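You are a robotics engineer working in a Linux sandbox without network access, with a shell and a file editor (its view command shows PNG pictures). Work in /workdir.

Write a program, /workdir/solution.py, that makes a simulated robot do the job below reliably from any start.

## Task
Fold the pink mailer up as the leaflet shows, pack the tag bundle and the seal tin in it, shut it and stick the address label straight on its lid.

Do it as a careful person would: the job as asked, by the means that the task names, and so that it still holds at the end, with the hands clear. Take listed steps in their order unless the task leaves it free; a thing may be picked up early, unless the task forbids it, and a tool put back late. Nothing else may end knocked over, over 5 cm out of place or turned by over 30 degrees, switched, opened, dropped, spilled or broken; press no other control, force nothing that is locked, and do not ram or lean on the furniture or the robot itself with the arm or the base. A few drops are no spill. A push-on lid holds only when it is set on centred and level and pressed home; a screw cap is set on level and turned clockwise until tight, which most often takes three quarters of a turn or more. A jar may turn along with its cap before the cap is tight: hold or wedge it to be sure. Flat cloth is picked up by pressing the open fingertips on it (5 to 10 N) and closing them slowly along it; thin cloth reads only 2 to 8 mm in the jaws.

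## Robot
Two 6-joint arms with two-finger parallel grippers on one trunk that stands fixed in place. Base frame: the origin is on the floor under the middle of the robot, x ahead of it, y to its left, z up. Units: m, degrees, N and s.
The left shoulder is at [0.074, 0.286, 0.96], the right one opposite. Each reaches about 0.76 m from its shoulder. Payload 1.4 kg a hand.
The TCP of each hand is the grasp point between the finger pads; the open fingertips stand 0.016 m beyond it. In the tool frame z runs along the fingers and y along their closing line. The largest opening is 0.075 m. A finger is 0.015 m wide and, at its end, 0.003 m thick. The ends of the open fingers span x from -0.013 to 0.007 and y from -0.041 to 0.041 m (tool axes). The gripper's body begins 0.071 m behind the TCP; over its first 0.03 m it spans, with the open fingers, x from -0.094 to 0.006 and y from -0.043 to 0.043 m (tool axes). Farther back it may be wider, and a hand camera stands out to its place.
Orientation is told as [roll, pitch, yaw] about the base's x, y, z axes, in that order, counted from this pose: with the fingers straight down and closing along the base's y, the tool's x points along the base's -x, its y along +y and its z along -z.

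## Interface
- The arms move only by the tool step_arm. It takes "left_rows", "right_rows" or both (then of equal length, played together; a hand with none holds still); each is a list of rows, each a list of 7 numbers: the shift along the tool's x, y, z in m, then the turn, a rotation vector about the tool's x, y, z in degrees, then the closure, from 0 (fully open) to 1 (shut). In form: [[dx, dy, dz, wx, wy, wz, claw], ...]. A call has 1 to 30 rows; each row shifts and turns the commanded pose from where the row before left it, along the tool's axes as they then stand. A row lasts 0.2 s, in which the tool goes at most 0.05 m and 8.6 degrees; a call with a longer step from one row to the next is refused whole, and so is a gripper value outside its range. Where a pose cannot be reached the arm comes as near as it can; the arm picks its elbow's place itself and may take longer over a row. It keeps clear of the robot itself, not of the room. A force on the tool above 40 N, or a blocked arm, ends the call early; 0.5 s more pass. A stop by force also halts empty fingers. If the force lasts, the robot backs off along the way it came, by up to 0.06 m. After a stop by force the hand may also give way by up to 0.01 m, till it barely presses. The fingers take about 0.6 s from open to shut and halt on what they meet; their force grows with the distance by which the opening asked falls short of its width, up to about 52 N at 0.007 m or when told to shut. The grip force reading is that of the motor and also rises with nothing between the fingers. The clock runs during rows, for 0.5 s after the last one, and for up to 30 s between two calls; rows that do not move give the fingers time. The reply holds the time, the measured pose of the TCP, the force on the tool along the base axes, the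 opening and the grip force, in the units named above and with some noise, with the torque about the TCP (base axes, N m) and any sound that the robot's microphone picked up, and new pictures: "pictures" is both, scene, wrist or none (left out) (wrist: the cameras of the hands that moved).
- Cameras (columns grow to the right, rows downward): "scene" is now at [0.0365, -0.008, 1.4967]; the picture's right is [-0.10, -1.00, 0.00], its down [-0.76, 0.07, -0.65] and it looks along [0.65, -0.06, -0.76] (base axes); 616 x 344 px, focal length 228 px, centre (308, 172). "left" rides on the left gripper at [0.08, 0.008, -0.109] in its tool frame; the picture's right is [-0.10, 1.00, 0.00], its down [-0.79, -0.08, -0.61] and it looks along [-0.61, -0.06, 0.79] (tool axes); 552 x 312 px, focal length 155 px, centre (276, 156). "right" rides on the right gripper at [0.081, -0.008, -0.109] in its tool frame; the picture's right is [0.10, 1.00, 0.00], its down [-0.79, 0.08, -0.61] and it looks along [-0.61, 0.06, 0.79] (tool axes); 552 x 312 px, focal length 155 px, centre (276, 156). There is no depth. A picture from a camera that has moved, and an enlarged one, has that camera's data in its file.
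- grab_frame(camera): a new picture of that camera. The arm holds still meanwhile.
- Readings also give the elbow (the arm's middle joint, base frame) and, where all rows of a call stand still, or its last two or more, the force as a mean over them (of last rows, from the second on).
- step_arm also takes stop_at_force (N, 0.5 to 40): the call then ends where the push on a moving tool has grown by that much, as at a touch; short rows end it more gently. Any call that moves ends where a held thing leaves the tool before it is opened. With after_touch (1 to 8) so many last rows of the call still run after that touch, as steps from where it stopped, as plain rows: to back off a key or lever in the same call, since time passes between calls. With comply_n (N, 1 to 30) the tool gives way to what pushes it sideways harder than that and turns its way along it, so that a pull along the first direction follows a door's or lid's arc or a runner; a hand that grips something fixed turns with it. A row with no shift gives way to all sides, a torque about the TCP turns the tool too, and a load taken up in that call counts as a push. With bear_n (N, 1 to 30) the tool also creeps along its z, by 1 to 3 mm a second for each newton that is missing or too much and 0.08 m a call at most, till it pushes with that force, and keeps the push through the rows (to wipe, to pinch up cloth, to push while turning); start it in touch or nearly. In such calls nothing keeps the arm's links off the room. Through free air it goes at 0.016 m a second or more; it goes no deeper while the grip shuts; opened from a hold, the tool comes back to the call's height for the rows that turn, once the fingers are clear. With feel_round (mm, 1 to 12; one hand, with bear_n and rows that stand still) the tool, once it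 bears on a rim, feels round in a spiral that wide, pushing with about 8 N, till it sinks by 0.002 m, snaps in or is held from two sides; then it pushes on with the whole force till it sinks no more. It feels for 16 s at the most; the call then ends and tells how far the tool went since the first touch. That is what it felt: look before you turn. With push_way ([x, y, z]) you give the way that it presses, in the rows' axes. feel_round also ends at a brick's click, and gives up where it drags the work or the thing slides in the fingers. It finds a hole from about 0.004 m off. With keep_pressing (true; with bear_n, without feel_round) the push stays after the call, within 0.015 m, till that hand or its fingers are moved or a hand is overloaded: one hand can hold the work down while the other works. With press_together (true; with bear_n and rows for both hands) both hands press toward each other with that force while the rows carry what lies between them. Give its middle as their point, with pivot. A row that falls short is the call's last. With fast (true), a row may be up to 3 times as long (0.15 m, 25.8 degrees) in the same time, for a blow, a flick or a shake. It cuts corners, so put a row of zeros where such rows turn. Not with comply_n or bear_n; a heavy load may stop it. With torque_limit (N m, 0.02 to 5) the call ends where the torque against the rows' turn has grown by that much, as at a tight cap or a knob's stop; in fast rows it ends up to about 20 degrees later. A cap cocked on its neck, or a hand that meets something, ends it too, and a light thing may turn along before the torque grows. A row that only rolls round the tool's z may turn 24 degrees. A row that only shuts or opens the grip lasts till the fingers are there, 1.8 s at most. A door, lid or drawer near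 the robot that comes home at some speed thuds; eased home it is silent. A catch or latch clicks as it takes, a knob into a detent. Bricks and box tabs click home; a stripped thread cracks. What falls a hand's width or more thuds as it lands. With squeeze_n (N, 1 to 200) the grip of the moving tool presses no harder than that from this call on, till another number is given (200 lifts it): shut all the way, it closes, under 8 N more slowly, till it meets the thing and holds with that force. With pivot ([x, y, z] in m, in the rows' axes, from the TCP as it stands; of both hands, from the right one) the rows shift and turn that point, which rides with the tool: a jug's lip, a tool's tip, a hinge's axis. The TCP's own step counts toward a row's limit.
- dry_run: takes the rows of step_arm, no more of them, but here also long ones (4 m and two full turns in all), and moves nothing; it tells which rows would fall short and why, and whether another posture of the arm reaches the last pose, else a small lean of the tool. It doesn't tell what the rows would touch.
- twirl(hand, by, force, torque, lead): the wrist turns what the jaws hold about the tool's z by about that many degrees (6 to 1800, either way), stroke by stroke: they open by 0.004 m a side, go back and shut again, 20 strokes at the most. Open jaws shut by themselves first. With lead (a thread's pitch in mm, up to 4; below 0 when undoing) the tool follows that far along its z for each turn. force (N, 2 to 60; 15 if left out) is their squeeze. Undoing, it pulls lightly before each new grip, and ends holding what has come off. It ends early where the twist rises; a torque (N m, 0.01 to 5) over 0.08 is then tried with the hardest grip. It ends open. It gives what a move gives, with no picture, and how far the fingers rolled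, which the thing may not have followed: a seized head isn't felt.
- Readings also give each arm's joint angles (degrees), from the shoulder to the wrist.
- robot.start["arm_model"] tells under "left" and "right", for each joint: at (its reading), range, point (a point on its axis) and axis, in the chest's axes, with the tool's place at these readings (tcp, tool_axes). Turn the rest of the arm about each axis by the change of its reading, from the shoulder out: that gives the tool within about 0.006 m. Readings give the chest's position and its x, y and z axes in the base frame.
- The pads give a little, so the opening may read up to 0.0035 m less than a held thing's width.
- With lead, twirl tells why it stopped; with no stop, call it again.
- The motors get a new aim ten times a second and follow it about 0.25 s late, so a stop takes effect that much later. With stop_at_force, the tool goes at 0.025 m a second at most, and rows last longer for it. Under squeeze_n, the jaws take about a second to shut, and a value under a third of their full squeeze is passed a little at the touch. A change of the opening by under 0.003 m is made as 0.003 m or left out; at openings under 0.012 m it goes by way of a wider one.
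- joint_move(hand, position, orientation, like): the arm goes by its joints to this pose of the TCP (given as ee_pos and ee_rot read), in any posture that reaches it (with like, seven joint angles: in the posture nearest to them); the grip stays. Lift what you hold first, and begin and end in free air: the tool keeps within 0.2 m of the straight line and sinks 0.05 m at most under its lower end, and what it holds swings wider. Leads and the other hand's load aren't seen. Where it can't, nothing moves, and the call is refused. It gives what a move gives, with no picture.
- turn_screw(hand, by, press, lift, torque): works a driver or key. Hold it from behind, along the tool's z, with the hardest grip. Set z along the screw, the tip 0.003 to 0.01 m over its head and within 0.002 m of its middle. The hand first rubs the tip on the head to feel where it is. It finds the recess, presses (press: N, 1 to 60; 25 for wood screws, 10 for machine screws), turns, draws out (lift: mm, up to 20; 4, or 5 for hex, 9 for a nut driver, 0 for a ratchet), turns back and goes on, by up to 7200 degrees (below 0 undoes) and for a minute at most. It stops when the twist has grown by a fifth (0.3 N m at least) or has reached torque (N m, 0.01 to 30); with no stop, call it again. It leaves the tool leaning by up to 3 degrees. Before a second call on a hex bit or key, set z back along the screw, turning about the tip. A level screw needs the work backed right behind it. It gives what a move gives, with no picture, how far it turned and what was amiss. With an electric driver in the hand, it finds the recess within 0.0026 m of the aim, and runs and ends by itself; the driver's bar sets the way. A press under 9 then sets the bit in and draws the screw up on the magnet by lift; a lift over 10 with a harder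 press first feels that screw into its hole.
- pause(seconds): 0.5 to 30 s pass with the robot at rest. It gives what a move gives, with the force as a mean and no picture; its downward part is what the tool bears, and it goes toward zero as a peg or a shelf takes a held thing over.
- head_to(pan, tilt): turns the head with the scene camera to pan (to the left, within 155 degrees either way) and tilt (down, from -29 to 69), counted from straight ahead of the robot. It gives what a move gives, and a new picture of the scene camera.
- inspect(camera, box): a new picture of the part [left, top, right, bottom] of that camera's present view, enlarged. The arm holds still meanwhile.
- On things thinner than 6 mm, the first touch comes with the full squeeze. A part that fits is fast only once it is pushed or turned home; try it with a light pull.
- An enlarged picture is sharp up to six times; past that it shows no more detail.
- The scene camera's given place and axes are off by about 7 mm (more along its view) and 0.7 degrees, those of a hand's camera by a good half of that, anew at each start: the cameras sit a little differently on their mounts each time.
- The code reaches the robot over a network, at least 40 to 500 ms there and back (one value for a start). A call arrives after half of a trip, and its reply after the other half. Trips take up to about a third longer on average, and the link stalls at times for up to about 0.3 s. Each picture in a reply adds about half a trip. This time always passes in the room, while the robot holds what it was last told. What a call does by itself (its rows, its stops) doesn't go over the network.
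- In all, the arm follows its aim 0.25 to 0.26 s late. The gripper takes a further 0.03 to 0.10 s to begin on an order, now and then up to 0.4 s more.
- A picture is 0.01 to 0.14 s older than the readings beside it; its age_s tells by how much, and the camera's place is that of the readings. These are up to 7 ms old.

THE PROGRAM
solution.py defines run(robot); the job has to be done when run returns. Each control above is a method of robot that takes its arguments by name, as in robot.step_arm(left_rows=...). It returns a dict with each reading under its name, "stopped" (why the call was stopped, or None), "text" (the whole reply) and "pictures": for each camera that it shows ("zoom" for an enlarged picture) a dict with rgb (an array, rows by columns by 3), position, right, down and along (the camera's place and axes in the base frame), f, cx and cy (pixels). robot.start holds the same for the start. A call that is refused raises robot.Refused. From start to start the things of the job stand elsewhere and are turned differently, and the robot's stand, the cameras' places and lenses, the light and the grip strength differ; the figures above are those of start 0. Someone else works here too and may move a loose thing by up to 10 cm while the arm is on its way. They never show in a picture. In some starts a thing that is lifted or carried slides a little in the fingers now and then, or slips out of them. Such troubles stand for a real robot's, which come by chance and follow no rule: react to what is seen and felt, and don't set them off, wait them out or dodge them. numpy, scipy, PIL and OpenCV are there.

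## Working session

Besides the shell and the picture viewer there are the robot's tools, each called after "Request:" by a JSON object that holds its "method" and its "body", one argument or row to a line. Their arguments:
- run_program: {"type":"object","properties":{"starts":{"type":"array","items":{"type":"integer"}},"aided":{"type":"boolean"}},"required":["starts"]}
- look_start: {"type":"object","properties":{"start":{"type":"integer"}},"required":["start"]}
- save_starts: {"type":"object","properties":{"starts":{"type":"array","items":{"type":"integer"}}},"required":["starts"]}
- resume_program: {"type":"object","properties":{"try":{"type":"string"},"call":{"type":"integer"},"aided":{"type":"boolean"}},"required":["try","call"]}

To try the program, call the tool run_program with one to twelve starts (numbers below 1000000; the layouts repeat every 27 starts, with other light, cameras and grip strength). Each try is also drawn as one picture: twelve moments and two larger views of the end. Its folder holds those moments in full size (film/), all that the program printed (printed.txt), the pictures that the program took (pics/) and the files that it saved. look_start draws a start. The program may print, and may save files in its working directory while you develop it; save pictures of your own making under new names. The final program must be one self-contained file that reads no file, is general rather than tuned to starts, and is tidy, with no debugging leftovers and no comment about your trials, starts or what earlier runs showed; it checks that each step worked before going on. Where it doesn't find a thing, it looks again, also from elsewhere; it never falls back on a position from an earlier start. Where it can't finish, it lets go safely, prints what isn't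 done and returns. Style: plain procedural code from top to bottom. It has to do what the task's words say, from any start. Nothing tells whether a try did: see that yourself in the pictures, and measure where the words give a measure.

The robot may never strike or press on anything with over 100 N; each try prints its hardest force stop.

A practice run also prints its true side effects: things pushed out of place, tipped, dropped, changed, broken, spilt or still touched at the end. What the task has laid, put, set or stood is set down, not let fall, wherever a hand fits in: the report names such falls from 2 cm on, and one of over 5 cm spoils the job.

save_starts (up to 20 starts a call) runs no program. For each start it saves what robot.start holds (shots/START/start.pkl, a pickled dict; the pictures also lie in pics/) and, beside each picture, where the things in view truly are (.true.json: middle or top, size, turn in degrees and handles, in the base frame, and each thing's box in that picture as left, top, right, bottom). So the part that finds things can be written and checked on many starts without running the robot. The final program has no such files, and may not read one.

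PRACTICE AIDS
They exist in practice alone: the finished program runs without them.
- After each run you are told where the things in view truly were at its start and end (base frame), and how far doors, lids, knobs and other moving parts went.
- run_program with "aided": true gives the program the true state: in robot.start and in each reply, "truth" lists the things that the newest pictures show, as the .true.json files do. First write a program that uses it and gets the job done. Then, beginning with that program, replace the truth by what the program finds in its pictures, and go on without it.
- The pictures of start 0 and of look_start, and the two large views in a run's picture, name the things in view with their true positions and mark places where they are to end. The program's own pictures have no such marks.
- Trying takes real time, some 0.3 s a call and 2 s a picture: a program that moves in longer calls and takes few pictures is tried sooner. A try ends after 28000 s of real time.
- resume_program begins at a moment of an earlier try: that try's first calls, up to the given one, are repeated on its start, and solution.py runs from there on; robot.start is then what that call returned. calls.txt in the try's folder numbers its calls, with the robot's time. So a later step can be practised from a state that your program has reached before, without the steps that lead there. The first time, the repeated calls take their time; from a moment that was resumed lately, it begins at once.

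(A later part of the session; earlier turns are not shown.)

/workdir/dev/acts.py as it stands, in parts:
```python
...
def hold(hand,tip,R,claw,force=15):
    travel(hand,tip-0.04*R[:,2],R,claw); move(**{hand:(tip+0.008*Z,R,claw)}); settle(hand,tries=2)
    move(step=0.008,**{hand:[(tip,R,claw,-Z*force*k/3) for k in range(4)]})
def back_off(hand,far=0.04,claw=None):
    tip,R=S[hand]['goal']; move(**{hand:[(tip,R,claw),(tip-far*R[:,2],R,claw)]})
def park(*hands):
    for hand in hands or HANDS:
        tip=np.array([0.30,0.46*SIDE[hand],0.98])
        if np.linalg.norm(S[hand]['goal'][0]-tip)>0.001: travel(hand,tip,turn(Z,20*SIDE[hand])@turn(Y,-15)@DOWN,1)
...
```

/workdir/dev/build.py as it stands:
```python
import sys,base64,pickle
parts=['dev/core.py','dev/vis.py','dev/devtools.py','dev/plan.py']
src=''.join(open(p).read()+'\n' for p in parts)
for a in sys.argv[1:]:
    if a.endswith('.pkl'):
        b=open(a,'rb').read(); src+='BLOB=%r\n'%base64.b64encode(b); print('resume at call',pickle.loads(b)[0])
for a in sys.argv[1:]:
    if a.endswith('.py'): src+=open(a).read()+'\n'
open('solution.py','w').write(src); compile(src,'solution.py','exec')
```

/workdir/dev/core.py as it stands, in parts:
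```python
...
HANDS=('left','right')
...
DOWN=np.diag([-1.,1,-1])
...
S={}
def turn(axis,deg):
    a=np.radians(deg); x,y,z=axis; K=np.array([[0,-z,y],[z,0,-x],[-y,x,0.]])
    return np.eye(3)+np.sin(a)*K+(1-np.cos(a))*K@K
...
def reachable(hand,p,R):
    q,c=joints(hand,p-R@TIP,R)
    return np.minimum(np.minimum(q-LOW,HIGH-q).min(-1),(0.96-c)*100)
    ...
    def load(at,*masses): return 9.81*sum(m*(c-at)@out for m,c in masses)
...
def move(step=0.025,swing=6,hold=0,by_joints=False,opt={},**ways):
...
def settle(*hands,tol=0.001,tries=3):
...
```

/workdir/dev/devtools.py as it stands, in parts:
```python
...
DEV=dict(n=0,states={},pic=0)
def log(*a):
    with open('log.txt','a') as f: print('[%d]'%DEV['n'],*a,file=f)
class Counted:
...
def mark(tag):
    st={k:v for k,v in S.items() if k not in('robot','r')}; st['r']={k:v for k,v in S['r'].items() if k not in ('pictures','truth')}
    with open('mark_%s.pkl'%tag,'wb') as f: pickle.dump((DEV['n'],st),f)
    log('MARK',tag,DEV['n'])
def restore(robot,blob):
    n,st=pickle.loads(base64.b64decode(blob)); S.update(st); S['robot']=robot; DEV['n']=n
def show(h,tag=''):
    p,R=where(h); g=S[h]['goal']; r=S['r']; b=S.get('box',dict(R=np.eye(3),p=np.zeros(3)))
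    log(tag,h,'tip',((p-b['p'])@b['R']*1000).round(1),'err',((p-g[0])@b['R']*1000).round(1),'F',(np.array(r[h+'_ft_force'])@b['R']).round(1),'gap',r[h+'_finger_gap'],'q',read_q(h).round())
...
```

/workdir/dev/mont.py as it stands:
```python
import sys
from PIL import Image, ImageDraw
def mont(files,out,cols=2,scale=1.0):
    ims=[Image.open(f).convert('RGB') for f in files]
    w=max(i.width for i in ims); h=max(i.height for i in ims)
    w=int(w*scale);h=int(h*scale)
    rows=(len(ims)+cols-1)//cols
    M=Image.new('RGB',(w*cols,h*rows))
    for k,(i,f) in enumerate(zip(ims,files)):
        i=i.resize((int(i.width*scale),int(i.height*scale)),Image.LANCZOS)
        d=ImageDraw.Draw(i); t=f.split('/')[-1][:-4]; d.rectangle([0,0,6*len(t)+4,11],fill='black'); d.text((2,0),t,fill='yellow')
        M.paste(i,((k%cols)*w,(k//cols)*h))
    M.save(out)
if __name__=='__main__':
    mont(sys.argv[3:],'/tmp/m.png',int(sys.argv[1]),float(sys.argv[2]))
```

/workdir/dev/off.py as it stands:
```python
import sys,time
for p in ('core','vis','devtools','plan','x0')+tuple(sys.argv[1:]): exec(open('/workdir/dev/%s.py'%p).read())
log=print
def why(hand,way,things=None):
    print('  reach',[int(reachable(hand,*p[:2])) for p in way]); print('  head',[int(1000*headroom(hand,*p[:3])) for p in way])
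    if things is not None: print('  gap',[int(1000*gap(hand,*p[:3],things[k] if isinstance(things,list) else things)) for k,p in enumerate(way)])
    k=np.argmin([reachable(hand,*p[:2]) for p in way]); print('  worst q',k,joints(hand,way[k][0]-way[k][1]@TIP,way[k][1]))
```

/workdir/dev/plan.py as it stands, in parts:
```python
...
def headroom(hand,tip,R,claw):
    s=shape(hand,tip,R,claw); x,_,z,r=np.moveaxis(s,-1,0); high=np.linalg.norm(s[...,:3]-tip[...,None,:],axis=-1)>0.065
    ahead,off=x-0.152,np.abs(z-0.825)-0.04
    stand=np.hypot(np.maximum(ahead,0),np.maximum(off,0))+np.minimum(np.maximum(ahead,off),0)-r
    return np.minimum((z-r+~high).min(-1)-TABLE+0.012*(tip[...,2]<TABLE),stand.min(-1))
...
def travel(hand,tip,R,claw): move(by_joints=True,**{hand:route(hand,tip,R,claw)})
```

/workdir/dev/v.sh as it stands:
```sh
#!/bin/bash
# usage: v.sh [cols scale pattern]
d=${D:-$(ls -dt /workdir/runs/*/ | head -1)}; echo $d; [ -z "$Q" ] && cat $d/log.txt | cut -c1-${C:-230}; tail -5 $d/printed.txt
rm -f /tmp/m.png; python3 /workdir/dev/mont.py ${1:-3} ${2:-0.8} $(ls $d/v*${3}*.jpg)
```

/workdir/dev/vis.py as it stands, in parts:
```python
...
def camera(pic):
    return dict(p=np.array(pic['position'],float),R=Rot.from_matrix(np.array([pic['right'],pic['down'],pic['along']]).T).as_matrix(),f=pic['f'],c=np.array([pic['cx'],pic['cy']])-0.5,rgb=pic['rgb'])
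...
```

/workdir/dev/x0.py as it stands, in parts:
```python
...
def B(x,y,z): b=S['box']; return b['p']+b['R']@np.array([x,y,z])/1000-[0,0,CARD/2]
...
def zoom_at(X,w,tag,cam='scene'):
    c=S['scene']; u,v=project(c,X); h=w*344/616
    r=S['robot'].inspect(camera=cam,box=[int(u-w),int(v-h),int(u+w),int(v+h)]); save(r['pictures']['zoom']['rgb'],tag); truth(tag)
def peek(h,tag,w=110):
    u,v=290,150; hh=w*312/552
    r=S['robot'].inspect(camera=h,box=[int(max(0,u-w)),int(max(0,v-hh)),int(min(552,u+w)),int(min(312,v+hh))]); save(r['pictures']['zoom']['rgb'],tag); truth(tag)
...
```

View /tmp/m.png

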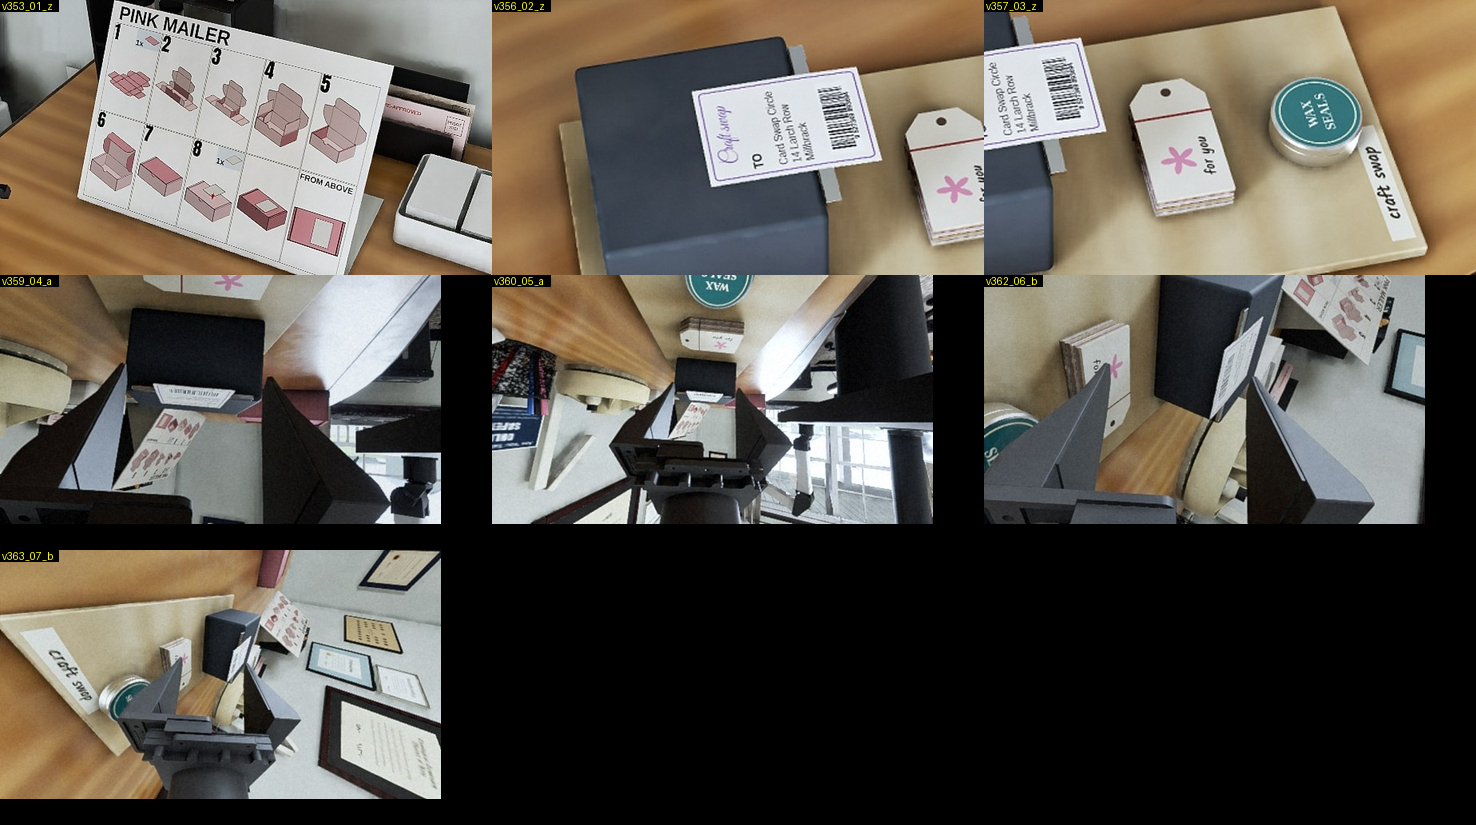

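```bash
cd /workdir; cat runs/061_start0/log.txt | cut -c1-1500; ls shots/3 shots/3/pics; python3 - <<'E'
import json,glob
for s in range(27):
    T={}
    for f in glob.glob('shots/%d/pics/*.true.json'%s):
        d=json.load(open(f)); d=d['things'] if isinstance(d,dict) and 'things' in d else d
        for t in d: T[t['name']]=t
    def c(n):
        t=T.get(n); 
        if not t: return '-'
        p=t.get('centre') or t.get('top'); return '(%3d,%4d %4d)'%(p[0]*1000,p[1]*1000,t.get('yaw',0))
    print(s,'box',c('pink mailer'),'feed',c('label feeder'),'lab',c('address label'),'tags',c('tag bundle'),'tin',c('seal tin'))
print([ (k,v) for k,v in T.items() if 'mailer' not in k or 'inside' in k or 'label' in k])
E
```

```text
[353]    T z 380 134 751 -178 t0 | front 89 lid 91 tuck 89 topL 87 innerL 93 bearR 90 outerR 90 topR 87 innerR 93 wingR 94
[356]    T z 380 134 751 -178 t0 | front 89 lid 91 tuck 89 topL 87 innerL 93 bearR 90 outerR 90 topR 87 innerR 93 wingR 94
[357]    T z 380 134 751 -178 t0 | front 89 lid 91 tuck 89 topL 87 innerL 93 bearR 90 outerR 90 topR 87 innerR 93 wingR 94
[357] [{'name': 'tag bundle', 'centre': [0.436, -0.348, 0.768], 'size': [0.076, 0.042, 0.017], 'yaw': -18.0, 'tilt': 0, 'foot_top_z': [0.759, 0.776]}, {'name': 'seal tin', 'centre': [0.412, -0.421, 0.767], 'size': [0.05, 0.05, 0.017], 'yaw': -18.0, 'tilt': 0, 'foot_top_z': [0.759, 0.776]}, {'name': 'address label', 'centre': [0.464, -0.262, 0.834], 'size': [0.06, 0.085, 0.0], 'yaw': -18.0, 'tilt': 0, 'foot_top_z': [0.833, 0.835]}, {'name': 'swap goods board', 'centre': [0.45, -0.305, 0.754], 'size': [0.17, 0.32, 0.009], 'yaw': -18.0, 'tilt': 0, 'foot_top_z': [0.75, 0.759]}, {'name': 'desk top left drawer', 'centre': [0.512, 0.589, 0.636], 'handles': [[0.301, 0.589, 0.654]], 'moves': 'slides',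 'axis': [-1.0, 0.0, 0.0], 'now': 0.0, 'shut_open': [0.0, 0.33]}]
[357] -28.998817901374593 (array([ -32.4363,   56.7423,   -7.0659,   95.0527,   72.4992, -145.9988]), np.float64(0.3555424177820372))
[357] -24.353343047446856 (array([ -30.2522,   58.3733,   -4.6353,   86.5394,   74.2334, -141.3533]), np.float64(0.31558442718492674))
[359]    T a 380 134 751 -178 t0 | front 89 lid 91 tuck 89 topL 87 outerR 90 topR 87 innerR 93 wingR 94
[360]    T a 380 134 751 -178 t0 | front 89 lid 91 tuck 89 outerR 90 topR 87 innerR 93 wingR 94
[362]    T b 380 134 751 -178 t0 | front 89 lid 91 tuck 89 topL 87 outerR 90 topR 87 innerR 93 wingR 94
[363]    T b 380 134 751 -178 t0 | front 89 lid 91 tuck 89 topL 87 outerR 90 topR 87 innerR 93 wingR 94
shots/3:
pics
start.pkl

shots/3/pics:
000_left.json
000_left.png
000_left.true.json
000_right.json
000_right.png
000_right.true.json
000_scene.json
000_scene.png
000_scene.true.json
0 box (428, 124 -103) feed (476,-223  -18) lab (464,-262  -18) tags (436,-348  -18) tin (412,-421  -18)
1 box (473, 279  -24) feed (461,-150   33) lab (483,-184   33) tags (532,-260   33) tin (574,-325   33)
2 box (400,  95 -115) feed - lab (459,-259   75) tags (546,-283   75) tin (621,-303   75)
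3 box (440, 185  -89) feed (439,-342 -165) lab (428,-303 -165) tags (405,-216 -165) tin (386,-141 -165)
4 box (462, 206 -123) feed - lab (546,-135   81) tags (636,-149   81) tin (712,-161   81)
5 box (468, 205  -88) feed (520,-176   19) lab (533,-214   19) tags (563,-299   19) tin (589,-372   19)
6 box (457, 295  -67) feed - lab (572, -84   38) tags (627,-156   38) tin (675,-216   38)
7 box (415, 256 -106) feed - lab (520,-235 -171) tags (506,-145 -171) tin (495, -69 -171)
8 box (343, 175  -96) feed - lab (488,-251 -178) tags (485,-161 -178) tin (483, -84 -178)
9 box (466,  95  -59) feed (465,-181   29) lab (485,-217   29) tags (529,-296   29) tin (567,-363   29)
10 box (363, 185 -104) feed (572,-205 -106) lab (533,-194 -106) tags (446,-170 -106) tin (372,-149 -106)
11 box (455,  35  -88) feed - lab - tags (707,-144 -179) tin (706, -67 -179)
12 box (377, 214 -128) feed (385,-210   19) lab (398,-248   19) tags (427,-334   19) tin (451,-407   19)
13 box (398, 198 -128) feed - lab (594,-165    5) tags (602,-255    5) tin (609,-332    5)
14 box (464,  89  -75) feed (591,-203  -75) lab (551,-213  -75) tags (464,-236  -75) tin (389,-255  -75)
15 box (342, 173  -91) feed - lab (448,-208   47) tags (515,-269   47) tin (571,-322   47)
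16 box (445, 118 -119) feed (419,-380  144) lab (442,-347  144) tags (495,-273  144) tin (540,-211  144)
17 box (377, 166 -164) feed - lab (554,-258  -12) tags (535,-347  -12) tin (519,-422  -12)
18 box (355,  10 -105) feed - lab (589,-289  -24) tags (552,-371  -24) tin (521,-442  -24)
19 box (473, 228  -83) feed (514,-103    8) lab (520,-143    8) tags (532,-232    8) tin (543,-309    8)
20 box (333, 152 -107) feed - lab (397,-218   53) tags (469,-272   53) tin (530,-318   53)
21 box (441, 218  -87) feed - lab (559,-104  109) tags (645, -75  109) tin (718, -50  109)
22 box (442, 269  -21) feed - lab (617, -85   20) tags (648,-170   20) tin (675,-242   20)
23 box (474, 174 -103) feed (476,-278  122) lab (511,-257  122) tags (588,-210  122) tin (653,-169  122)
24 box (443, 227 -105) feed - lab (644,-229  163) tags (670,-143  163) tin (693, -69  163)
25 box (433, 135  -70) feed (463,-389 -177) lab (461,-349 -177) tags (457,-258 -177) tin (454,-181 -177)
26 box (504,  99    4) feed - lab (558,-270   87) tags (648,-276   87) tin (725,-280   87)
[('tag bundle', {'name': 'tag bundle', 'centre': [0.648, -0.276, 0.768], 'size': [0.076, 0.042, 0.017], 'yaw': 87.0, 'tilt': 0, 'foot_top_z': [0.759, 0.776], 'box': [147, 201, 174, 214]}), ('pink mailer inside', {'name': 'pink mailer inside', 'top': [0.504, 0.103, 0.752], 'size': [0.132, 0.086], 'yaw': 4.0}), ('seal tin', {'name': 'seal tin', 'centre': [0.725, -0.28, 0.767], 'size': [0.05, 0.05, 0.017], 'yaw': 87.0, 'tilt': 0, 'foot_top_z': [0.759, 0.776], 'box': [160, 216, 178, 228]}), ('address label', {'name': 'address label', 'centre': [0.558, -0.27, 0.834], 'size': [0.06, 0.085, 0.0], 'yaw': 87.0, 'tilt': 0, 'foot_top_z': [0.833, 0.835], 'box': [107, 196, 149, 218]})]
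```

```bash
cd /workdir; cat > /tmp/a.py <<'E'
exec(open('/workdir/dev/off.py').read().replace('tuple(sys.argv[1:])',"('acts','sides','lid')"))
import json,glob
LAY={}
for s in range(27):
    T={}
    for f in glob.glob('/workdir/shots/%d/pics/*.true.json'%s):
        d=json.load(open(f)); d=d['things'] if isinstance(d,dict) and 'things' in d else d
        for t in d: T[t['name']]=t
    g=T['tag bundle']; F=turn(Z,g['yaw']); LAY[s]=(np.array([*g['centre'][:2],0.834])+F@[0,0.09,0],F,g['yaw'])
pickle.dump(LAY,open('/tmp/lay.pkl','wb'))
for s,(L,F,yaw) in LAY.items():
    out='%2d %4d '%(s,yaw)
    for h in HANDS:
      for pitch in (10,35):
        row=''
        for az in range(-105,106,15):
            m=[]
            for flip in (0,180):
                R=F@turn(Z,az)@turn(X,90-pitch)@turn(Z,flip)@DOWN; tip=L+F@[0,-0.034,0]
                m.append(min(reachable(h,tip,R),reachable(h,tip-0.03*R[:,2],R),1000*headroom(h,tip,R,0.6)-10)>6)
            row+='.ab#'[m[0]+2*m[1]]
        out+=' '+h[0]+'%d '%pitch+row
    print(out)
R=turn(X,80)@DOWN; print(R)
E
python3 /tmp/a.py
```

```text
 0  -18  l10 #b............. l35 b.............. r10 b....aa........ r35 b###aaaa.......
 1   33  l10 ............... l35 ............... r10 ..aaa.......... r35 ##aaa..........
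 2   75  l10 ..............a l35 ............... r10 a.............. r35 aa.............
 3 -165  l10 .....a#####b... l35 .......####.... r10 ........bb..... r35 .......bbbbbbaa
 4   81  l10 ..............a l35 ............... r10 aa............. r35 a..............
 5   19  l10 ............... l35 ............... r10 ..a#a.......... r35 ##aaaa.........
 6   38  l10 ............... l35 ............... r10 ###aa.......... r35 ##aa...........
 7 -171  l10 ......a#####b.. l35 ........####... r10 .........bbb... r35 .........bbb###
 8 -178  l10 .......######.. l35 ........####... r10 ..........bb... r35 .........bbb###
 9   29  l10 ............... l35 ............... r10 ..aaa.......... r35 ##aaa..........
10 -106  l10 ..#######...... l35 ...####a....... r10 .....bbb...aaa. r35 ....bbbb###aaaa
11 -179  l10 ............... l35 ............... r10 ...........#### r35 ............###
12   19  l10 ............... l35 ............... r10 ...aa.......... r35 .aaaaa.........
13    5  l10 b.............. l35 ............... r10 bba##a......... r35 ####aa.........
14  -75  l10 a#####b........ l35 .a###.......... r10 ...bb....aaa... r35 ..bbb####aaa...
15   47  l10 ............... l35 ............... r10 .aaa........... r35 #aaa...........
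16  144  l10 .........aa##bb l35 ............... r10 ...........bbb. r35 ..........bbbb#
17  -12  l10 b.............. l35 ............... r10 b...aaa........ r35 b###aaa........
18  -24  l10 ............... l35 ............... r10 #b..a#a........ r35 b####aa........
19    8  l10 #.............. l35 ............... r10 ...a#aa........ r35 ####aaa........
20   53  l10 ............... l35 ............... r10 .aa............ r35 aaaa...........
21  109  l10 ............a## l35 ..............# r10 ............... r35 ...............
22   20  l10 b.............. l35 ............... r10 #####.......... r35 ###aa..........
23  122  l10 ...........a### l35 ............aa# r10 .............bb r35 .............bb
24  163  l10 ............... l35 ............... r10 ...........b### r35 ............b##
25 -177  l10 ......aa###bb.. l35 ........a.b.... r10 .........bb.... r35 ........bbb####
26   87  l10 ............... l35 ............... r10 ............... r35 ...............
[[-1.      0.      0.    ]
 [ 0.      0.1736  0.9848]
 [ 0.      0.9848 -0.1736]]
```

```bash
cd /workdir; cat > dev/e46.py <<'E'
def lab(tag,P,w=40):
    zoom_at(np.array(P),w,tag); log([(t['name'],t.get('centre'),t.get('yaw'),t.get('tilt'),t.get('foot_top_z')) for t in DEV['truth'] if 'label' in t['name']])
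def view(pan,tilt):
    r=S['robot'].head_to(pan=pan,tilt=tilt); S['scene']=camera(r['pictures']['scene'])
def run(robot):
    robot=Counted(robot); restore(robot,BLOB); box=S['box']
    view(25,35); zoom_at(np.array((0.775,0.345,0.80)),26,'leaf')
    view(-15,58)
    F=turn(Z,-18); L=np.array([0.464,-0.262,0.834]); R=F@turn(Z,-40)@turn(X,75)@DOWN; tip=L+F@[-0.012,-0.033,0]
    travel('right',tip-0.04*R[:,2],R,0.6); settle('right'); peek('right','pre',120); move(right=(tip,R,0.6)); settle('right'); peek('right','in',120); lab('in',L); mark('v')
    move(hold=4,right=(tip,R,1)); peek('right','shut',120); lab('shut',L); show('right')
    for z in (0.01,0.025,0.05,0.09):
        move(step=0.005,right=(tip+z*Z,R,1)); lab('up',L+z*Z/2); show('right')
    peek('right','held',160); mark('w')
E
python3 dev/build.py dev/x0.py dev/acts.py dev/e46.py runs/060_start0/mark_u.pkl
```

```text
resume at call 351
```

Request:
{"method": "resume_program", "body": {
  "try": "060_start0",
  "call": 351,
  "aided": true
}}

```text
start 0: the program ran to its end; ended at 774 s after 26 calls; force stops 0; side effects: swap label is still touched; picture: runs/062_start0/film.png
truly, at the start (base frame, m): pink mailer middle [0.428, 0.124, 0.751], turned -103.0 degrees; tag bundle middle [0.436, -0.348, 0.768], turned -18.0 degrees; pink mailer inside top [0.432, 0.123, 0.752], turned -103.0 degrees; seal tin middle [0.412, -0.421, 0.767], turned -18.0 degrees; address label middle [0.464, -0.262, 0.834], turned -18.0 degrees; pink mailer right front ear middle [0.322, 0.038, 0.751], turned to -0.0 degrees (shut 90.0, open 0.0); pink mailer front wall middle [0.345, 0.143, 0.751], turned to 0.0 degrees (shut 90.0, open 0.0); pink mailer right outer wall middle [0.401, 0.012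, 0.751], turned to -0.0 degrees (shut 90.0, open 0.0); pink mailer right wall top middle [0.394, -0.019, 0.751], turned to 0.0 degrees (shut 90.0, open 0.0); pink mailer right inner wall middle [0.387, -0.049, 0.751], turned to 0.0 degrees (shut 90.0, open 0.0); pink mailer right back ear middle [0.484, -0.001, 0.751], turned to 0.0 degrees (shut 90.0, open 0.0); pink mailer left front ear middle [0.371, 0.248, 0.751], turned to -0.0 degrees (shut 90.0, open 0.0); pink mailer back wall middle [0.511, 0.104, 0.751], turned to -0.0 degrees (shut 90.0, open 0.0); pink mailer left outer wall middle [0.454, 0.236, 0.751], turned to -0.0 degrees (shut 90.0, open 0.0); pink mailer left wall top middle [0.461, 0.266, 0.751], turned to 0.0 degrees (shut 90.0, open 0.0); label feeder middle [0.476, -0.223, 0.796], turned -18.0 degrees
truly, at the end (base frame, m): tag bundle middle [0.436, -0.348, 0.768], turned -18.0 degrees; pink mailer inside top [0.38, 0.13, 0.752], turned -178.0 degrees; seal tin middle [0.412, -0.421, 0.767], turned -18.0 degrees; address label middle [0.465, -0.265, 0.916], turned -20.0 degrees; label feeder middle [0.476, -0.223, 0.796], turned -18.0 degrees; swap goods board middle [0.45, -0.305, 0.754], turned -18.0 degrees; pink mailer front wall middle [0.379, 0.191, 0.78], turned to 89.2 degrees (shut 90.0, open 0.0); pink mailer tuck flap middle [0.379, 0.189, 0.779], turned to 88.6 degrees (shut 90.0, open 0.0); pink mailer right wall top middle [0.296, 0.132, 0.809], turned to 87.2 degrees (shut 90.0, open 0.0); desk top right drawer middle [0.512, -0.512, 0.636], slid to 0.0 (shut 0.0, open 0.33); pink mailer lid middle [0.38, 0.134, 0.807], turned to 91.0 degrees (shut 90.0, open 0.0); pink mailer right lid wing middle [0.304, 0.133, 0.785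], turned to 94.0 degrees (shut 90.0, open 0.0); pink mailer right outer wall middle [0.294, 0.132, 0.78], turned to 89.6 degrees (shut 90.0, open 0.0); glitter jar middle [0.777, -0.145, 0.806], turned -90.0 degrees; pink mailer left wall top middle [0.464, 0.137, 0.809], turned to 86.6 degrees (shut 90.0, open 0.0); pink mailer back wall middle [0.382, 0.079, 0.78], turned to 91.1 degrees (shut 90.0, open 0.0)
truly, parts that move: pink mailer right front ear turns from 90 (shut) to 0 (open) degrees: -0 at the start, -0 to -0 on the way, -0 at the end; pink mailer front wall turns from 90 (shut) to 0 (open) degrees: 0 at the start, 0 to 89.2 on the way, 89.2 at the end; pink mailer right outer wall turns from 90 (shut) to 0 (open) degrees: -0 at the start, -0 to 89.6 on the way, 89.6 at the end; pink mailer right wall top turns from 90 (shut) to 0 (open) degrees: 0 at the start, 0 to 87.2 on the way, 87.2 at the end; pink mailer right inner wall turns from 90 (shut) to 0 (open) degrees: 0 at the start, 0 to 0 on the way, 0 at the end; pink mailer right back ear turns from 90 (shut) to 0 (open) degrees: 0 at the start, 0 to 0 on the way, 0 at the end; pink mailer left front ear turns from 90 (shut) to 0 (open) degrees: -0 at the start, -0 to -0 on the way, -0 at the end; pink mailer back wall turns from 90 (shut) to 0 (open) degrees: -0 at the start, -0 to 91.1 on the way, 91.1 at the end
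```

```bash
cd /workdir; C=200 dev/v.sh 4 0.6 | grep -v ' T '
```

```text
/workdir/runs/062_start0/
[365] [('address label', [0.464, -0.262, 0.834], -18.0, 0, [0.833, 0.835]), ('label feeder', [0.476, -0.223, 0.796], -18.0, 0, [0.759, 0.834])]
[365] MARK v 365
[368] [('address label', [0.464, -0.262, 0.838], -18.0, 0, [0.834, 0.842]), ('label feeder', [0.476, -0.223, 0.796], -18.0, 0, [0.759, 0.834])]
[368]  right tip [-47.5 424.2  86.8] err [ 0.1 -1.4  3.6] F [-0.2 -0.1  2.4] gap 0.0 q [-26.  40.  57. -69.  58.  66.]
[370] [('address label', [0.463, -0.262, 0.842], -19.0, 9, [0.834, 0.85]), ('label feeder', [0.476, -0.223, 0.796], -18.0, 0, [0.759, 0.834])]
[370]  right tip [-45.9 424.1  94.8] err [ 1.6 -1.5  1.6] F [-1.3  0.  -3.3] gap 0.0 q [-26.  37.  58. -66.  58.  66.]
[372] [('address label', [0.462, -0.263, 0.85], -20.0, 20, [0.834, 0.866]), ('label feeder', [0.476, -0.223, 0.796], -18.0, 0, [0.759, 0.834])]
[372]  right tip [-46.5 424.7 108.9] err [ 1.  -0.9  0.6] F [-2.4  0.2 -3.5] gap 0.0 q [-26.  33.  58. -62.  58.  66.]
[374] [('address label', [0.463, -0.264, 0.874], -20.0, 22, [0.856, 0.891]), ('label feeder', [0.476, -0.223, 0.796], -18.0, 0, [0.759, 0.834])]
[374]  right tip [-46.9 424.5 134.9] err [ 0.6 -1.1  1.7] F [-1.6  0.6 -3.4] gap 0.0 q [-26.  25.  58. -56.  58.  67.]
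[376] [('address label', [0.465, -0.265, 0.916], -20.0, 22, [0.898, 0.933]), ('label feeder', [0.476, -0.223, 0.796], -18.0, 0, [0.759, 0.834])]
[376]  right tip [-47.9 424.3 175.2] err [-0.3 -1.3  1.9] F [-0.5 -0.6 -2.7] gap 0.0 q [-26.  14.  56. -42.  58.  66.]
[377] MARK w 377
```

View /tmp/m.png

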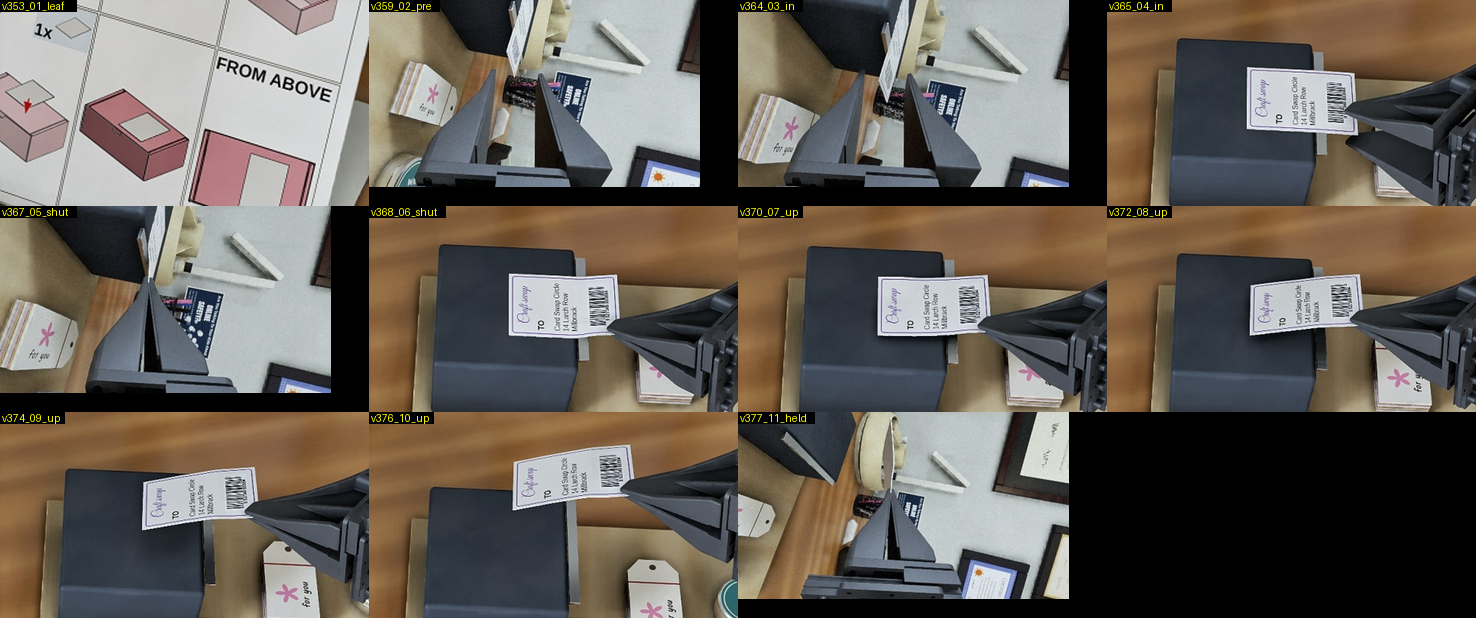

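```bash
cd /workdir; cat > dev/lab0.py <<'E'
def lab(tag,P,w=40):
    zoom_at(np.array(P),w,tag); log(tag,[(t['name'][:5],t.get('centre'),t.get('yaw'),t.get('tilt'),t.get('foot_top_z'),{k:v for k,v in t.items() if k not in('name','centre','yaw','tilt','foot_top_z','size','box')}) for t in DEV['truth'] if 'address' in t['name']])
def view(pan,tilt):
    r=S['robot'].head_to(pan=pan,tilt=tilt); S['scene']=camera(r['pictures']['scene'])
E
cat > dev/e47.py <<'E'
def run(robot):
    robot=Counted(robot); restore(robot,BLOB); box=S['box']
    view(12,60); tip,R=S['right']['goal']; G=turn(Z,22); C=B(20,0,58); off=G@(tip-[0.465,-0.265,0.916])*[1,1,0]; R=G@R; tip=C+off
    move(by_joints=True,right=(tip+0.07*Z,R,1)); settle('right'); lab('over',C,50)
    for z in (0.035,0.02,0.004):
        move(step=0.005,right=(tip+z*Z,R,1)); lab('down',C,50); show('right')
    mark('x')
    move(hold=3,right=(tip+0.007*Z,R,0.9)); lab('open',C,50)
    for k in (1,2,4):
        move(step=0.005,right=(tip+0.007*Z-0.012*k*R[:,2],R,0.9)); lab('out',C,50)
    park(); lab('free',C,50); mark('y')
E
python3 dev/build.py dev/x0.py dev/acts.py dev/lab0.py dev/e47.py runs/062_start0/mark_w.pkl
```

```text
resume at call 377
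```

Request:
{"method": "resume_program", "body": {
  "try": "062_start0",
  "call": 377,
  "aided": true
}}

```text
start 0: the program crashed; ended at 795 s after 19 calls; force stops 0; side effects: swap label is still touched; picture: runs/063_start0/film.png
truly, at the start (base frame, m): pink mailer middle [0.428, 0.124, 0.751], turned -103.0 degrees; tag bundle middle [0.436, -0.348, 0.768], turned -18.0 degrees; pink mailer inside top [0.432, 0.123, 0.752], turned -103.0 degrees; seal tin middle [0.412, -0.421, 0.767], turned -18.0 degrees; address label middle [0.464, -0.262, 0.834], turned -18.0 degrees; pink mailer right front ear middle [0.322, 0.038, 0.751], turned to -0.0 degrees (shut 90.0, open 0.0); pink mailer front wall middle [0.345, 0.143, 0.751], turned to 0.0 degrees (shut 90.0, open 0.0); pink mailer right outer wall middle [0.401, 0.012, 0.751], turned to -0.0 degrees (shut 90.0, open 0.0); pink mailer right wall top middle [0.394, -0.019, 0.751], turned to 0.0 degrees (shut 90.0, open 0.0); pink mailer right inner wall middle [0.387, -0.049, 0.751], turned to 0.0 degrees (shut 90.0, open 0.0); pink mailer right back ear middle [0.484, -0.001, 0.751], turned to 0.0 degrees (shut 90.0, open 0.0); pink mailer left front ear middle [0.371, 0.248, 0.751], turned to -0.0 degrees (shut 90.0, open 0.0); pink mailer back wall middle [0.511, 0.104, 0.751], turned to -0.0 degrees (shut 90.0, open 0.0); pink mailer left outer wall middle [0.454, 0.236, 0.751], turned to -0.0 degrees (shut 90.0, open 0.0); pink mailer left wall top middle [0.461, 0.266, 0.751], turned to 0.0 degrees (shut 90.0, open 0.0); label feeder middle [0.476, -0.223, 0.796], turned -18.0 degrees
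truly, at the end (base frame, m): pink mailer inside top [0.359, 0.1, 0.752], turned -176.0 degrees; address label middle [0.338, 0.104, 0.814], turned 6.0 degrees; pink mailer right wall top middle [0.275, 0.097, 0.809], turned to 87.1 degrees (shut 90.0, open 0.0); pink mailer back wall middle [0.363, 0.049, 0.78], turned to 91.1 degrees (shut 90.0, open 0.0); pink mailer right lid wing middle [0.283, 0.099, 0.785], turned to 94.0 degrees (shut 90.0, open 0.0); pink mailer lid middle [0.359, 0.104, 0.807], turned to 90.8 degrees (shut 90.0, open 0.0); pink mailer right inner wall middle [0.278, 0.098, 0.781], turned to 92.6 degrees (shut 90.0, open 0.0); pink mailer right outer wall middle [0.273, 0.097, 0.78], turned to 89.6 degrees (shut 90.0, open 0.0); pink mailer tuck flap middle [0.354, 0.158, 0.779], turned to 88.8 degrees (shut 90.0, open 0.0); pink mailer front wall middle [0.354, 0.16, 0.78], turned to 89.1 degrees (shut 90.0, open 0.0); pink mailer left lid wing middle [0.435, 0.111, 0.785], turned to 92.3 degrees (shut 90.0, open 0.0); pink mailer left wall top middle [0.442, 0.111, 0.809], turned to 86.7 degrees (shut 90.0, open 0.0); pink mailer left inner wall middle [0.439, 0.11, 0.781], turned to 92.6 degrees (shut 90.0, open 0.0); pink mailer left outer wall middle [0.444, 0.111, 0.78], turned to 89.5 degrees (shut 90.0, open 0.0); pink mailer left front ear middle [0.439, 0.142, 0.779], turned to 89.5 degrees (shut 90.0, open 0.0); label feeder middle [0.476, -0.223, 0.796], turned -18.0 degrees
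truly, parts that move: pink mailer right front ear turns from 90 (shut) to 0 (open) degrees: -0 at the start, -0 to -0 on the way, -0 at the end; pink mailer front wall turns from 90 (shut) to 0 (open) degrees: 0 at the start, 0 to 89.2 on the way, 89.1 at the end; pink mailer right outer wall turns from 90 (shut) to 0 (open) degrees: -0 at the start, -0 to 89.6 on the way, 89.6 at the end; pink mailer right wall top turns from 90 (shut) to 0 (open) degrees: 0 at the start, 0 to 87.2 on the way, 87.1 at the end; pink mailer right inner wall turns from 90 (shut) to 0 (open) degrees: 0 at the start, 0 to 92.6 on the way, 92.6 at the end; pink mailer right back ear turns from 90 (shut) to 0 (open) degrees: 0 at the start, 0 to 0 on the way, 0 at the end; pink mailer left front ear turns from 90 (shut) to 0 (open) degrees: -0 at the start, -0 to 89.5 on the way, 89.5 at the end; pink mailer back wall turns from 90 (shut) to 0 (open) degrees: -0 at the start, -0 to 91.1 on the way, 91.1 at the end
Traceback (most recent call last):
  File "solution.py", line 607, in run
    move(step=0.005,right=(tip+0.007*Z-0.012*k*R[:,2],R,0.9)); lab('out',C,50)
    ~~~~^^^^^^^^^^^^^^^^^^^^^^^^^^^^^^^^^^^^^^^^^^^^^^^^^^^^^
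  File "solution.py", line 111, in move
    return play(rows,hold,**opt)
  File "solution.py", line 90, in play
    if 'left the tool' not in str(r['stopped']): raise RuntimeError('stop')
                                                 ^^^^^^^^^^^^^^^^^^^^^^^^^^
RuntimeError: stop
```

```bash
cd /workdir; C=200 dev/v.sh 4 0.6 | grep -v ' T '
```

```text
/workdir/runs/063_start0/
[383] over [('addre', [0.361, 0.135, 0.862], 1.0, 24, [0.842, 0.881], {})]
[385] down [('addre', [0.359, 0.133, 0.825], 1.0, 23, [0.806, 0.844], {})]
[385]  right tip [36.  30.6 92.9] err [ 3.2 -0.3  0.6] F [1.4 1.4 2.8] gap 0.0 q [ 46.  42.  49. -74.  10.  86.]
[387] down [('addre', [0.36, 0.135, 0.817], 3.0, 12, [0.806, 0.828], {})]
[387]  right tip [35.4 30.4 78. ] err [ 2.5 -0.6  0.8] F [1.7 0.9 2.2] gap 0.0 q [ 46.  46.  48. -77.  10.  86.]
[389] down [('addre', [0.361, 0.137, 0.812], 3.0, 3, [0.806, 0.818], {})]
[389]  right tip [33.3 28.7 68.3] err [ 0.5 -2.2  7. ] F [0.7 0.8 2.4] gap 0.0 q [ 46.  50.  47. -81.  10.  86.]
[389] MARK x 389
[391] open [('addre', [0.361, 0.137, 0.811], 3.0, 4, [0.806, 0.816], {})]
[393] out [('addre', [0.351, 0.126, 0.811], 3.0, 5, [0.806, 0.816], {})]
[395] out [('addre', [0.344, 0.116, 0.812], 5.0, 7, [0.807, 0.817], {})]
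[395]   !! unreachable right [0.321  0.0644 0.8274] (array([ 45.4191,  45.1525,  59.3642, -89.3546,   8.2864,  87.7635]), np.float64(-0.7145140490154475))
[395]   !! headroom right -0.00023807861233424849
[396]   STOP None ["right hand out of reach, approached as far as the arm can: row 4 (row 4: the arm would meet the robot's body; short by 0.005 m and 0.0 degrees)"]
    return play(rows,hold,**opt)
  File "solution.py", line 90, in play
    if 'left the tool' not in str(r['stopped']): raise RuntimeError('stop')
                                                 ^^^^^^^^^^^^^^^^^^^^^^^^^^
RuntimeError: stop
```

View /tmp/m.png

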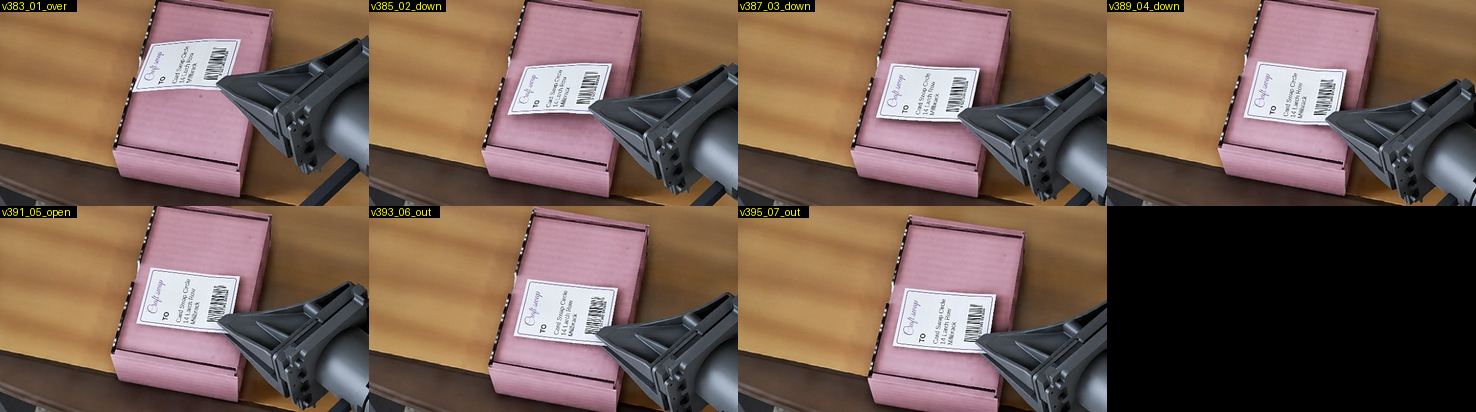

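```bash
cd /workdir; cat > dev/e48.py <<'E'
def run(robot):
    robot=Counted(robot); restore(robot,BLOB); box=S['box']; C=B(20,0,58); tip,R=S['right']['goal']
    Q=box['R']@turn(X,25)@turn(Z,180)@DOWN; hold('left',B(20,-15,58),Q,1,10); lab('pressed',C,50)
    move(hold=3,right=(tip+0.005*Z,R,0.88)); lab('open',C,50)
    for k in (1,2,3):
        move(step=0.005,right=(tip+(0.005+0.002*k)*Z-0.008*k*R[:,2],R,0.88)); lab('out',C,50); show('right')
    move(right=(tip+0.06*Z-0.03*R[:,2],R,0.88)); park('right'); lab('free',C,50); mark('y')
    for x,y in ((20,30),(42,34),(-2,34),(-2,-34),(42,-34)):
        back_off('left',0.02); hold('left',B(x,y,58),Q,1,8); lab('p',C,50)
    back_off('left'); park(); lab('end',C,50); log(DEV['truth'])
E
python3 dev/build.py dev/x0.py dev/acts.py dev/lab0.py dev/e48.py runs/063_start0/mark_x.pkl
```

```text
resume at call 389
```

Request:
{"method": "resume_program", "body": {
  "try": "063_start0",
  "call": 389,
  "aided": true
}}

```text
start 0: the program ran to its end; ended at 850 s after 52 calls; force stops 0; side effects: none; picture: runs/064_start0/film.png
truly, at the start (base frame, m): pink mailer middle [0.428, 0.124, 0.751], turned -103.0 degrees; tag bundle middle [0.436, -0.348, 0.768], turned -18.0 degrees; pink mailer inside top [0.432, 0.123, 0.752], turned -103.0 degrees; seal tin middle [0.412, -0.421, 0.767], turned -18.0 degrees; address label middle [0.464, -0.262, 0.834], turned -18.0 degrees; pink mailer right front ear middle [0.322, 0.038, 0.751], turned to -0.0 degrees (shut 90.0, open 0.0); pink mailer front wall middle [0.345, 0.143, 0.751], turned to 0.0 degrees (shut 90.0, open 0.0); pink mailer right outer wall middle [0.401, 0.012, 0.751], turned to -0.0 degrees (shut 90.0, open 0.0); pink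 mailer right wall top middle [0.394, -0.019, 0.751], turned to 0.0 degrees (shut 90.0, open 0.0); pink mailer right inner wall middle [0.387, -0.049, 0.751], turned to 0.0 degrees (shut 90.0, open 0.0); pink mailer right back ear middle [0.484, -0.001, 0.751], turned to 0.0 degrees (shut 90.0, open 0.0); pink mailer left front ear middle [0.371, 0.248, 0.751], turned to -0.0 degrees (shut 90.0, open 0.0); pink mailer back wall middle [0.511, 0.104, 0.751], turned to -0.0 degrees (shut 90.0, open 0.0); pink mailer left outer wall middle [0.454, 0.236, 0.751], turned to -0.0 degrees (shut 90.0, open 0.0); pink mailer left wall top middle [0.461, 0.266, 0.751], turned to 0.0 degrees (shut 90.0, open 0.0); label feeder middle [0.476, -0.223, 0.796], turned -18.0 degrees
truly, at the end (base frame, m): tag bundle middle [0.436, -0.348, 0.768], turned -18.0 degrees; pink mailer inside top [0.381, 0.132, 0.752], turned -178.0 degrees; seal tin middle [0.412, -0.421, 0.767], turned -18.0 degrees; address label middle [0.36, 0.136, 0.808], turned 4.0 degrees; swap goods board middle [0.45, -0.305, 0.754], turned -18.0 degrees; pink mailer front wall middle [0.379, 0.192, 0.78], turned to 89.1 degrees (shut 90.0, open 0.0); pink mailer tuck flap middle [0.379, 0.19, 0.779], turned to 88.3 degrees (shut 90.0, open 0.0); label feeder middle [0.476, -0.223, 0.796], turned -18.0 degrees; pink mailer right wall top middle [0.297, 0.132, 0.809], turned to 87.1 degrees (shut 90.0, open 0.0); pink mailer lid middle [0.381, 0.136, 0.807], turned to 91.2 degrees (shut 90.0, open 0.0); pink mailer right lid wing middle [0.305, 0.133, 0.785], turned to 94.0 degrees (shut 90.0, open 0.0); pink mailer right inner wall middle [0.3, 0.133, 0.781], turned to 92.5 degrees (shut 90.0, open 0.0);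 pink mailer right outer wall middle [0.295, 0.132, 0.78], turned to 89.6 degrees (shut 90.0, open 0.0); pink mailer left wall top middle [0.465, 0.139, 0.809], turned to 86.7 degrees (shut 90.0, open 0.0); pink mailer left lid wing middle [0.458, 0.139, 0.785], turned to 92.3 degrees (shut 90.0, open 0.0); pink mailer left inner wall middle [0.462, 0.139, 0.781], turned to 92.6 degrees (shut 90.0, open 0.0)
truly, parts that move: pink mailer right front ear turns from 90 (shut) to 0 (open) degrees: -0 at the start, -0 to -0 on the way, -0 at the end; pink mailer front wall turns from 90 (shut) to 0 (open) degrees: 0 at the start, 0 to 89.2 on the way, 89.1 at the end; pink mailer right outer wall turns from 90 (shut) to 0 (open) degrees: -0 at the start, -0 to 89.6 on the way, 89.6 at the end; pink mailer right wall top turns from 90 (shut) to 0 (open) degrees: 0 at the start, 0 to 87.2 on the way, 87.1 at the end; pink mailer right inner wall turns from 90 (shut) to 0 (open) degrees: 0 at the start, 0 to 92.6 on the way, 92.5 at the end; pink mailer right back ear turns from 90 (shut) to 0 (open) degrees: 0 at the start, 0 to 0 on the way, 0 at the end; pink mailer left front ear turns from 90 (shut) to 0 (open) degrees: -0 at the start, -0 to -0 on the way, -0 at the end; pink mailer back wall turns from 90 (shut) to 0 (open) degrees: -0 at the start, -0 to 91.1 on the way, 90.9 at the end
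```

```bash
cd /workdir; C=200 dev/v.sh 4 0.6 | grep -v ' T '
```

```text
/workdir/runs/064_start0/
[395] pressed [('addre', [0.361, 0.137, 0.812], 4.0, 2, [0.806, 0.818], {})]
[397] open [('addre', [0.361, 0.137, 0.811], 4.0, 2, [0.806, 0.816], {})]
[399] out [('addre', [0.361, 0.137, 0.81], 4.0, 2, [0.806, 0.813], {})]
[399]  right tip [41.4 36.3 71.1] err [ 3.9 -0.7  0.8] F [-0.8 -2.3 -4.2] gap 0.01 q [ 46.  48.  50. -80.  10.  86.]
[401] out [('addre', [0.361, 0.137, 0.81], 4.0, 2, [0.806, 0.813], {})]
[401]  right tip [46.3 44.2 71.6] err [ 4.   1.1 -2.8] F [-0.8 -2.4 -0.8] gap 0.01 q [ 45.  47.  52. -81.  10.  86.]
[403] out [('addre', [0.361, 0.137, 0.81], 4.0, 2, [0.806, 0.813], {})]
[403]  right tip [49.8 50.5 76.2] err [ 2.7  1.3 -2.3] F [-1.6 -2.8 -6.6] gap 0.01 q [ 45.  46.  54. -82.  10.  86.]
[406] free [('addre', [0.361, 0.137, 0.809], 4.0, 2, [0.806, 0.812], {})]
[406] MARK y 406
[412] p [('addre', [0.361, 0.137, 0.808], 4.0, 2, [0.806, 0.81], {})]
[417] p [('addre', [0.361, 0.137, 0.808], 4.0, 2, [0.806, 0.81], {})]
[424] p [('addre', [0.361, 0.136, 0.808], 4.0, 2, [0.806, 0.81], {})]
[431] p [('addre', [0.361, 0.136, 0.808], 4.0, 2, [0.806, 0.81], {})]
[438] p [('addre', [0.36, 0.136, 0.808], 4.0, 2, [0.806, 0.81], {})]
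[441] end [('addre', [0.36, 0.136, 0.808], 4.0, 2, [0.806, 0.81], {})]
[441] [{'name': 'tag bundle', 'centre': [0.436, -0.348, 0.768], 'size': [0.076, 0.042, 0.017], 'yaw': -18.0, 'tilt': 0, 'foot_top_z': [0.759, 0.776]}, {'name': 'pink mailer inside', 'top': [0.381, 0.1
```

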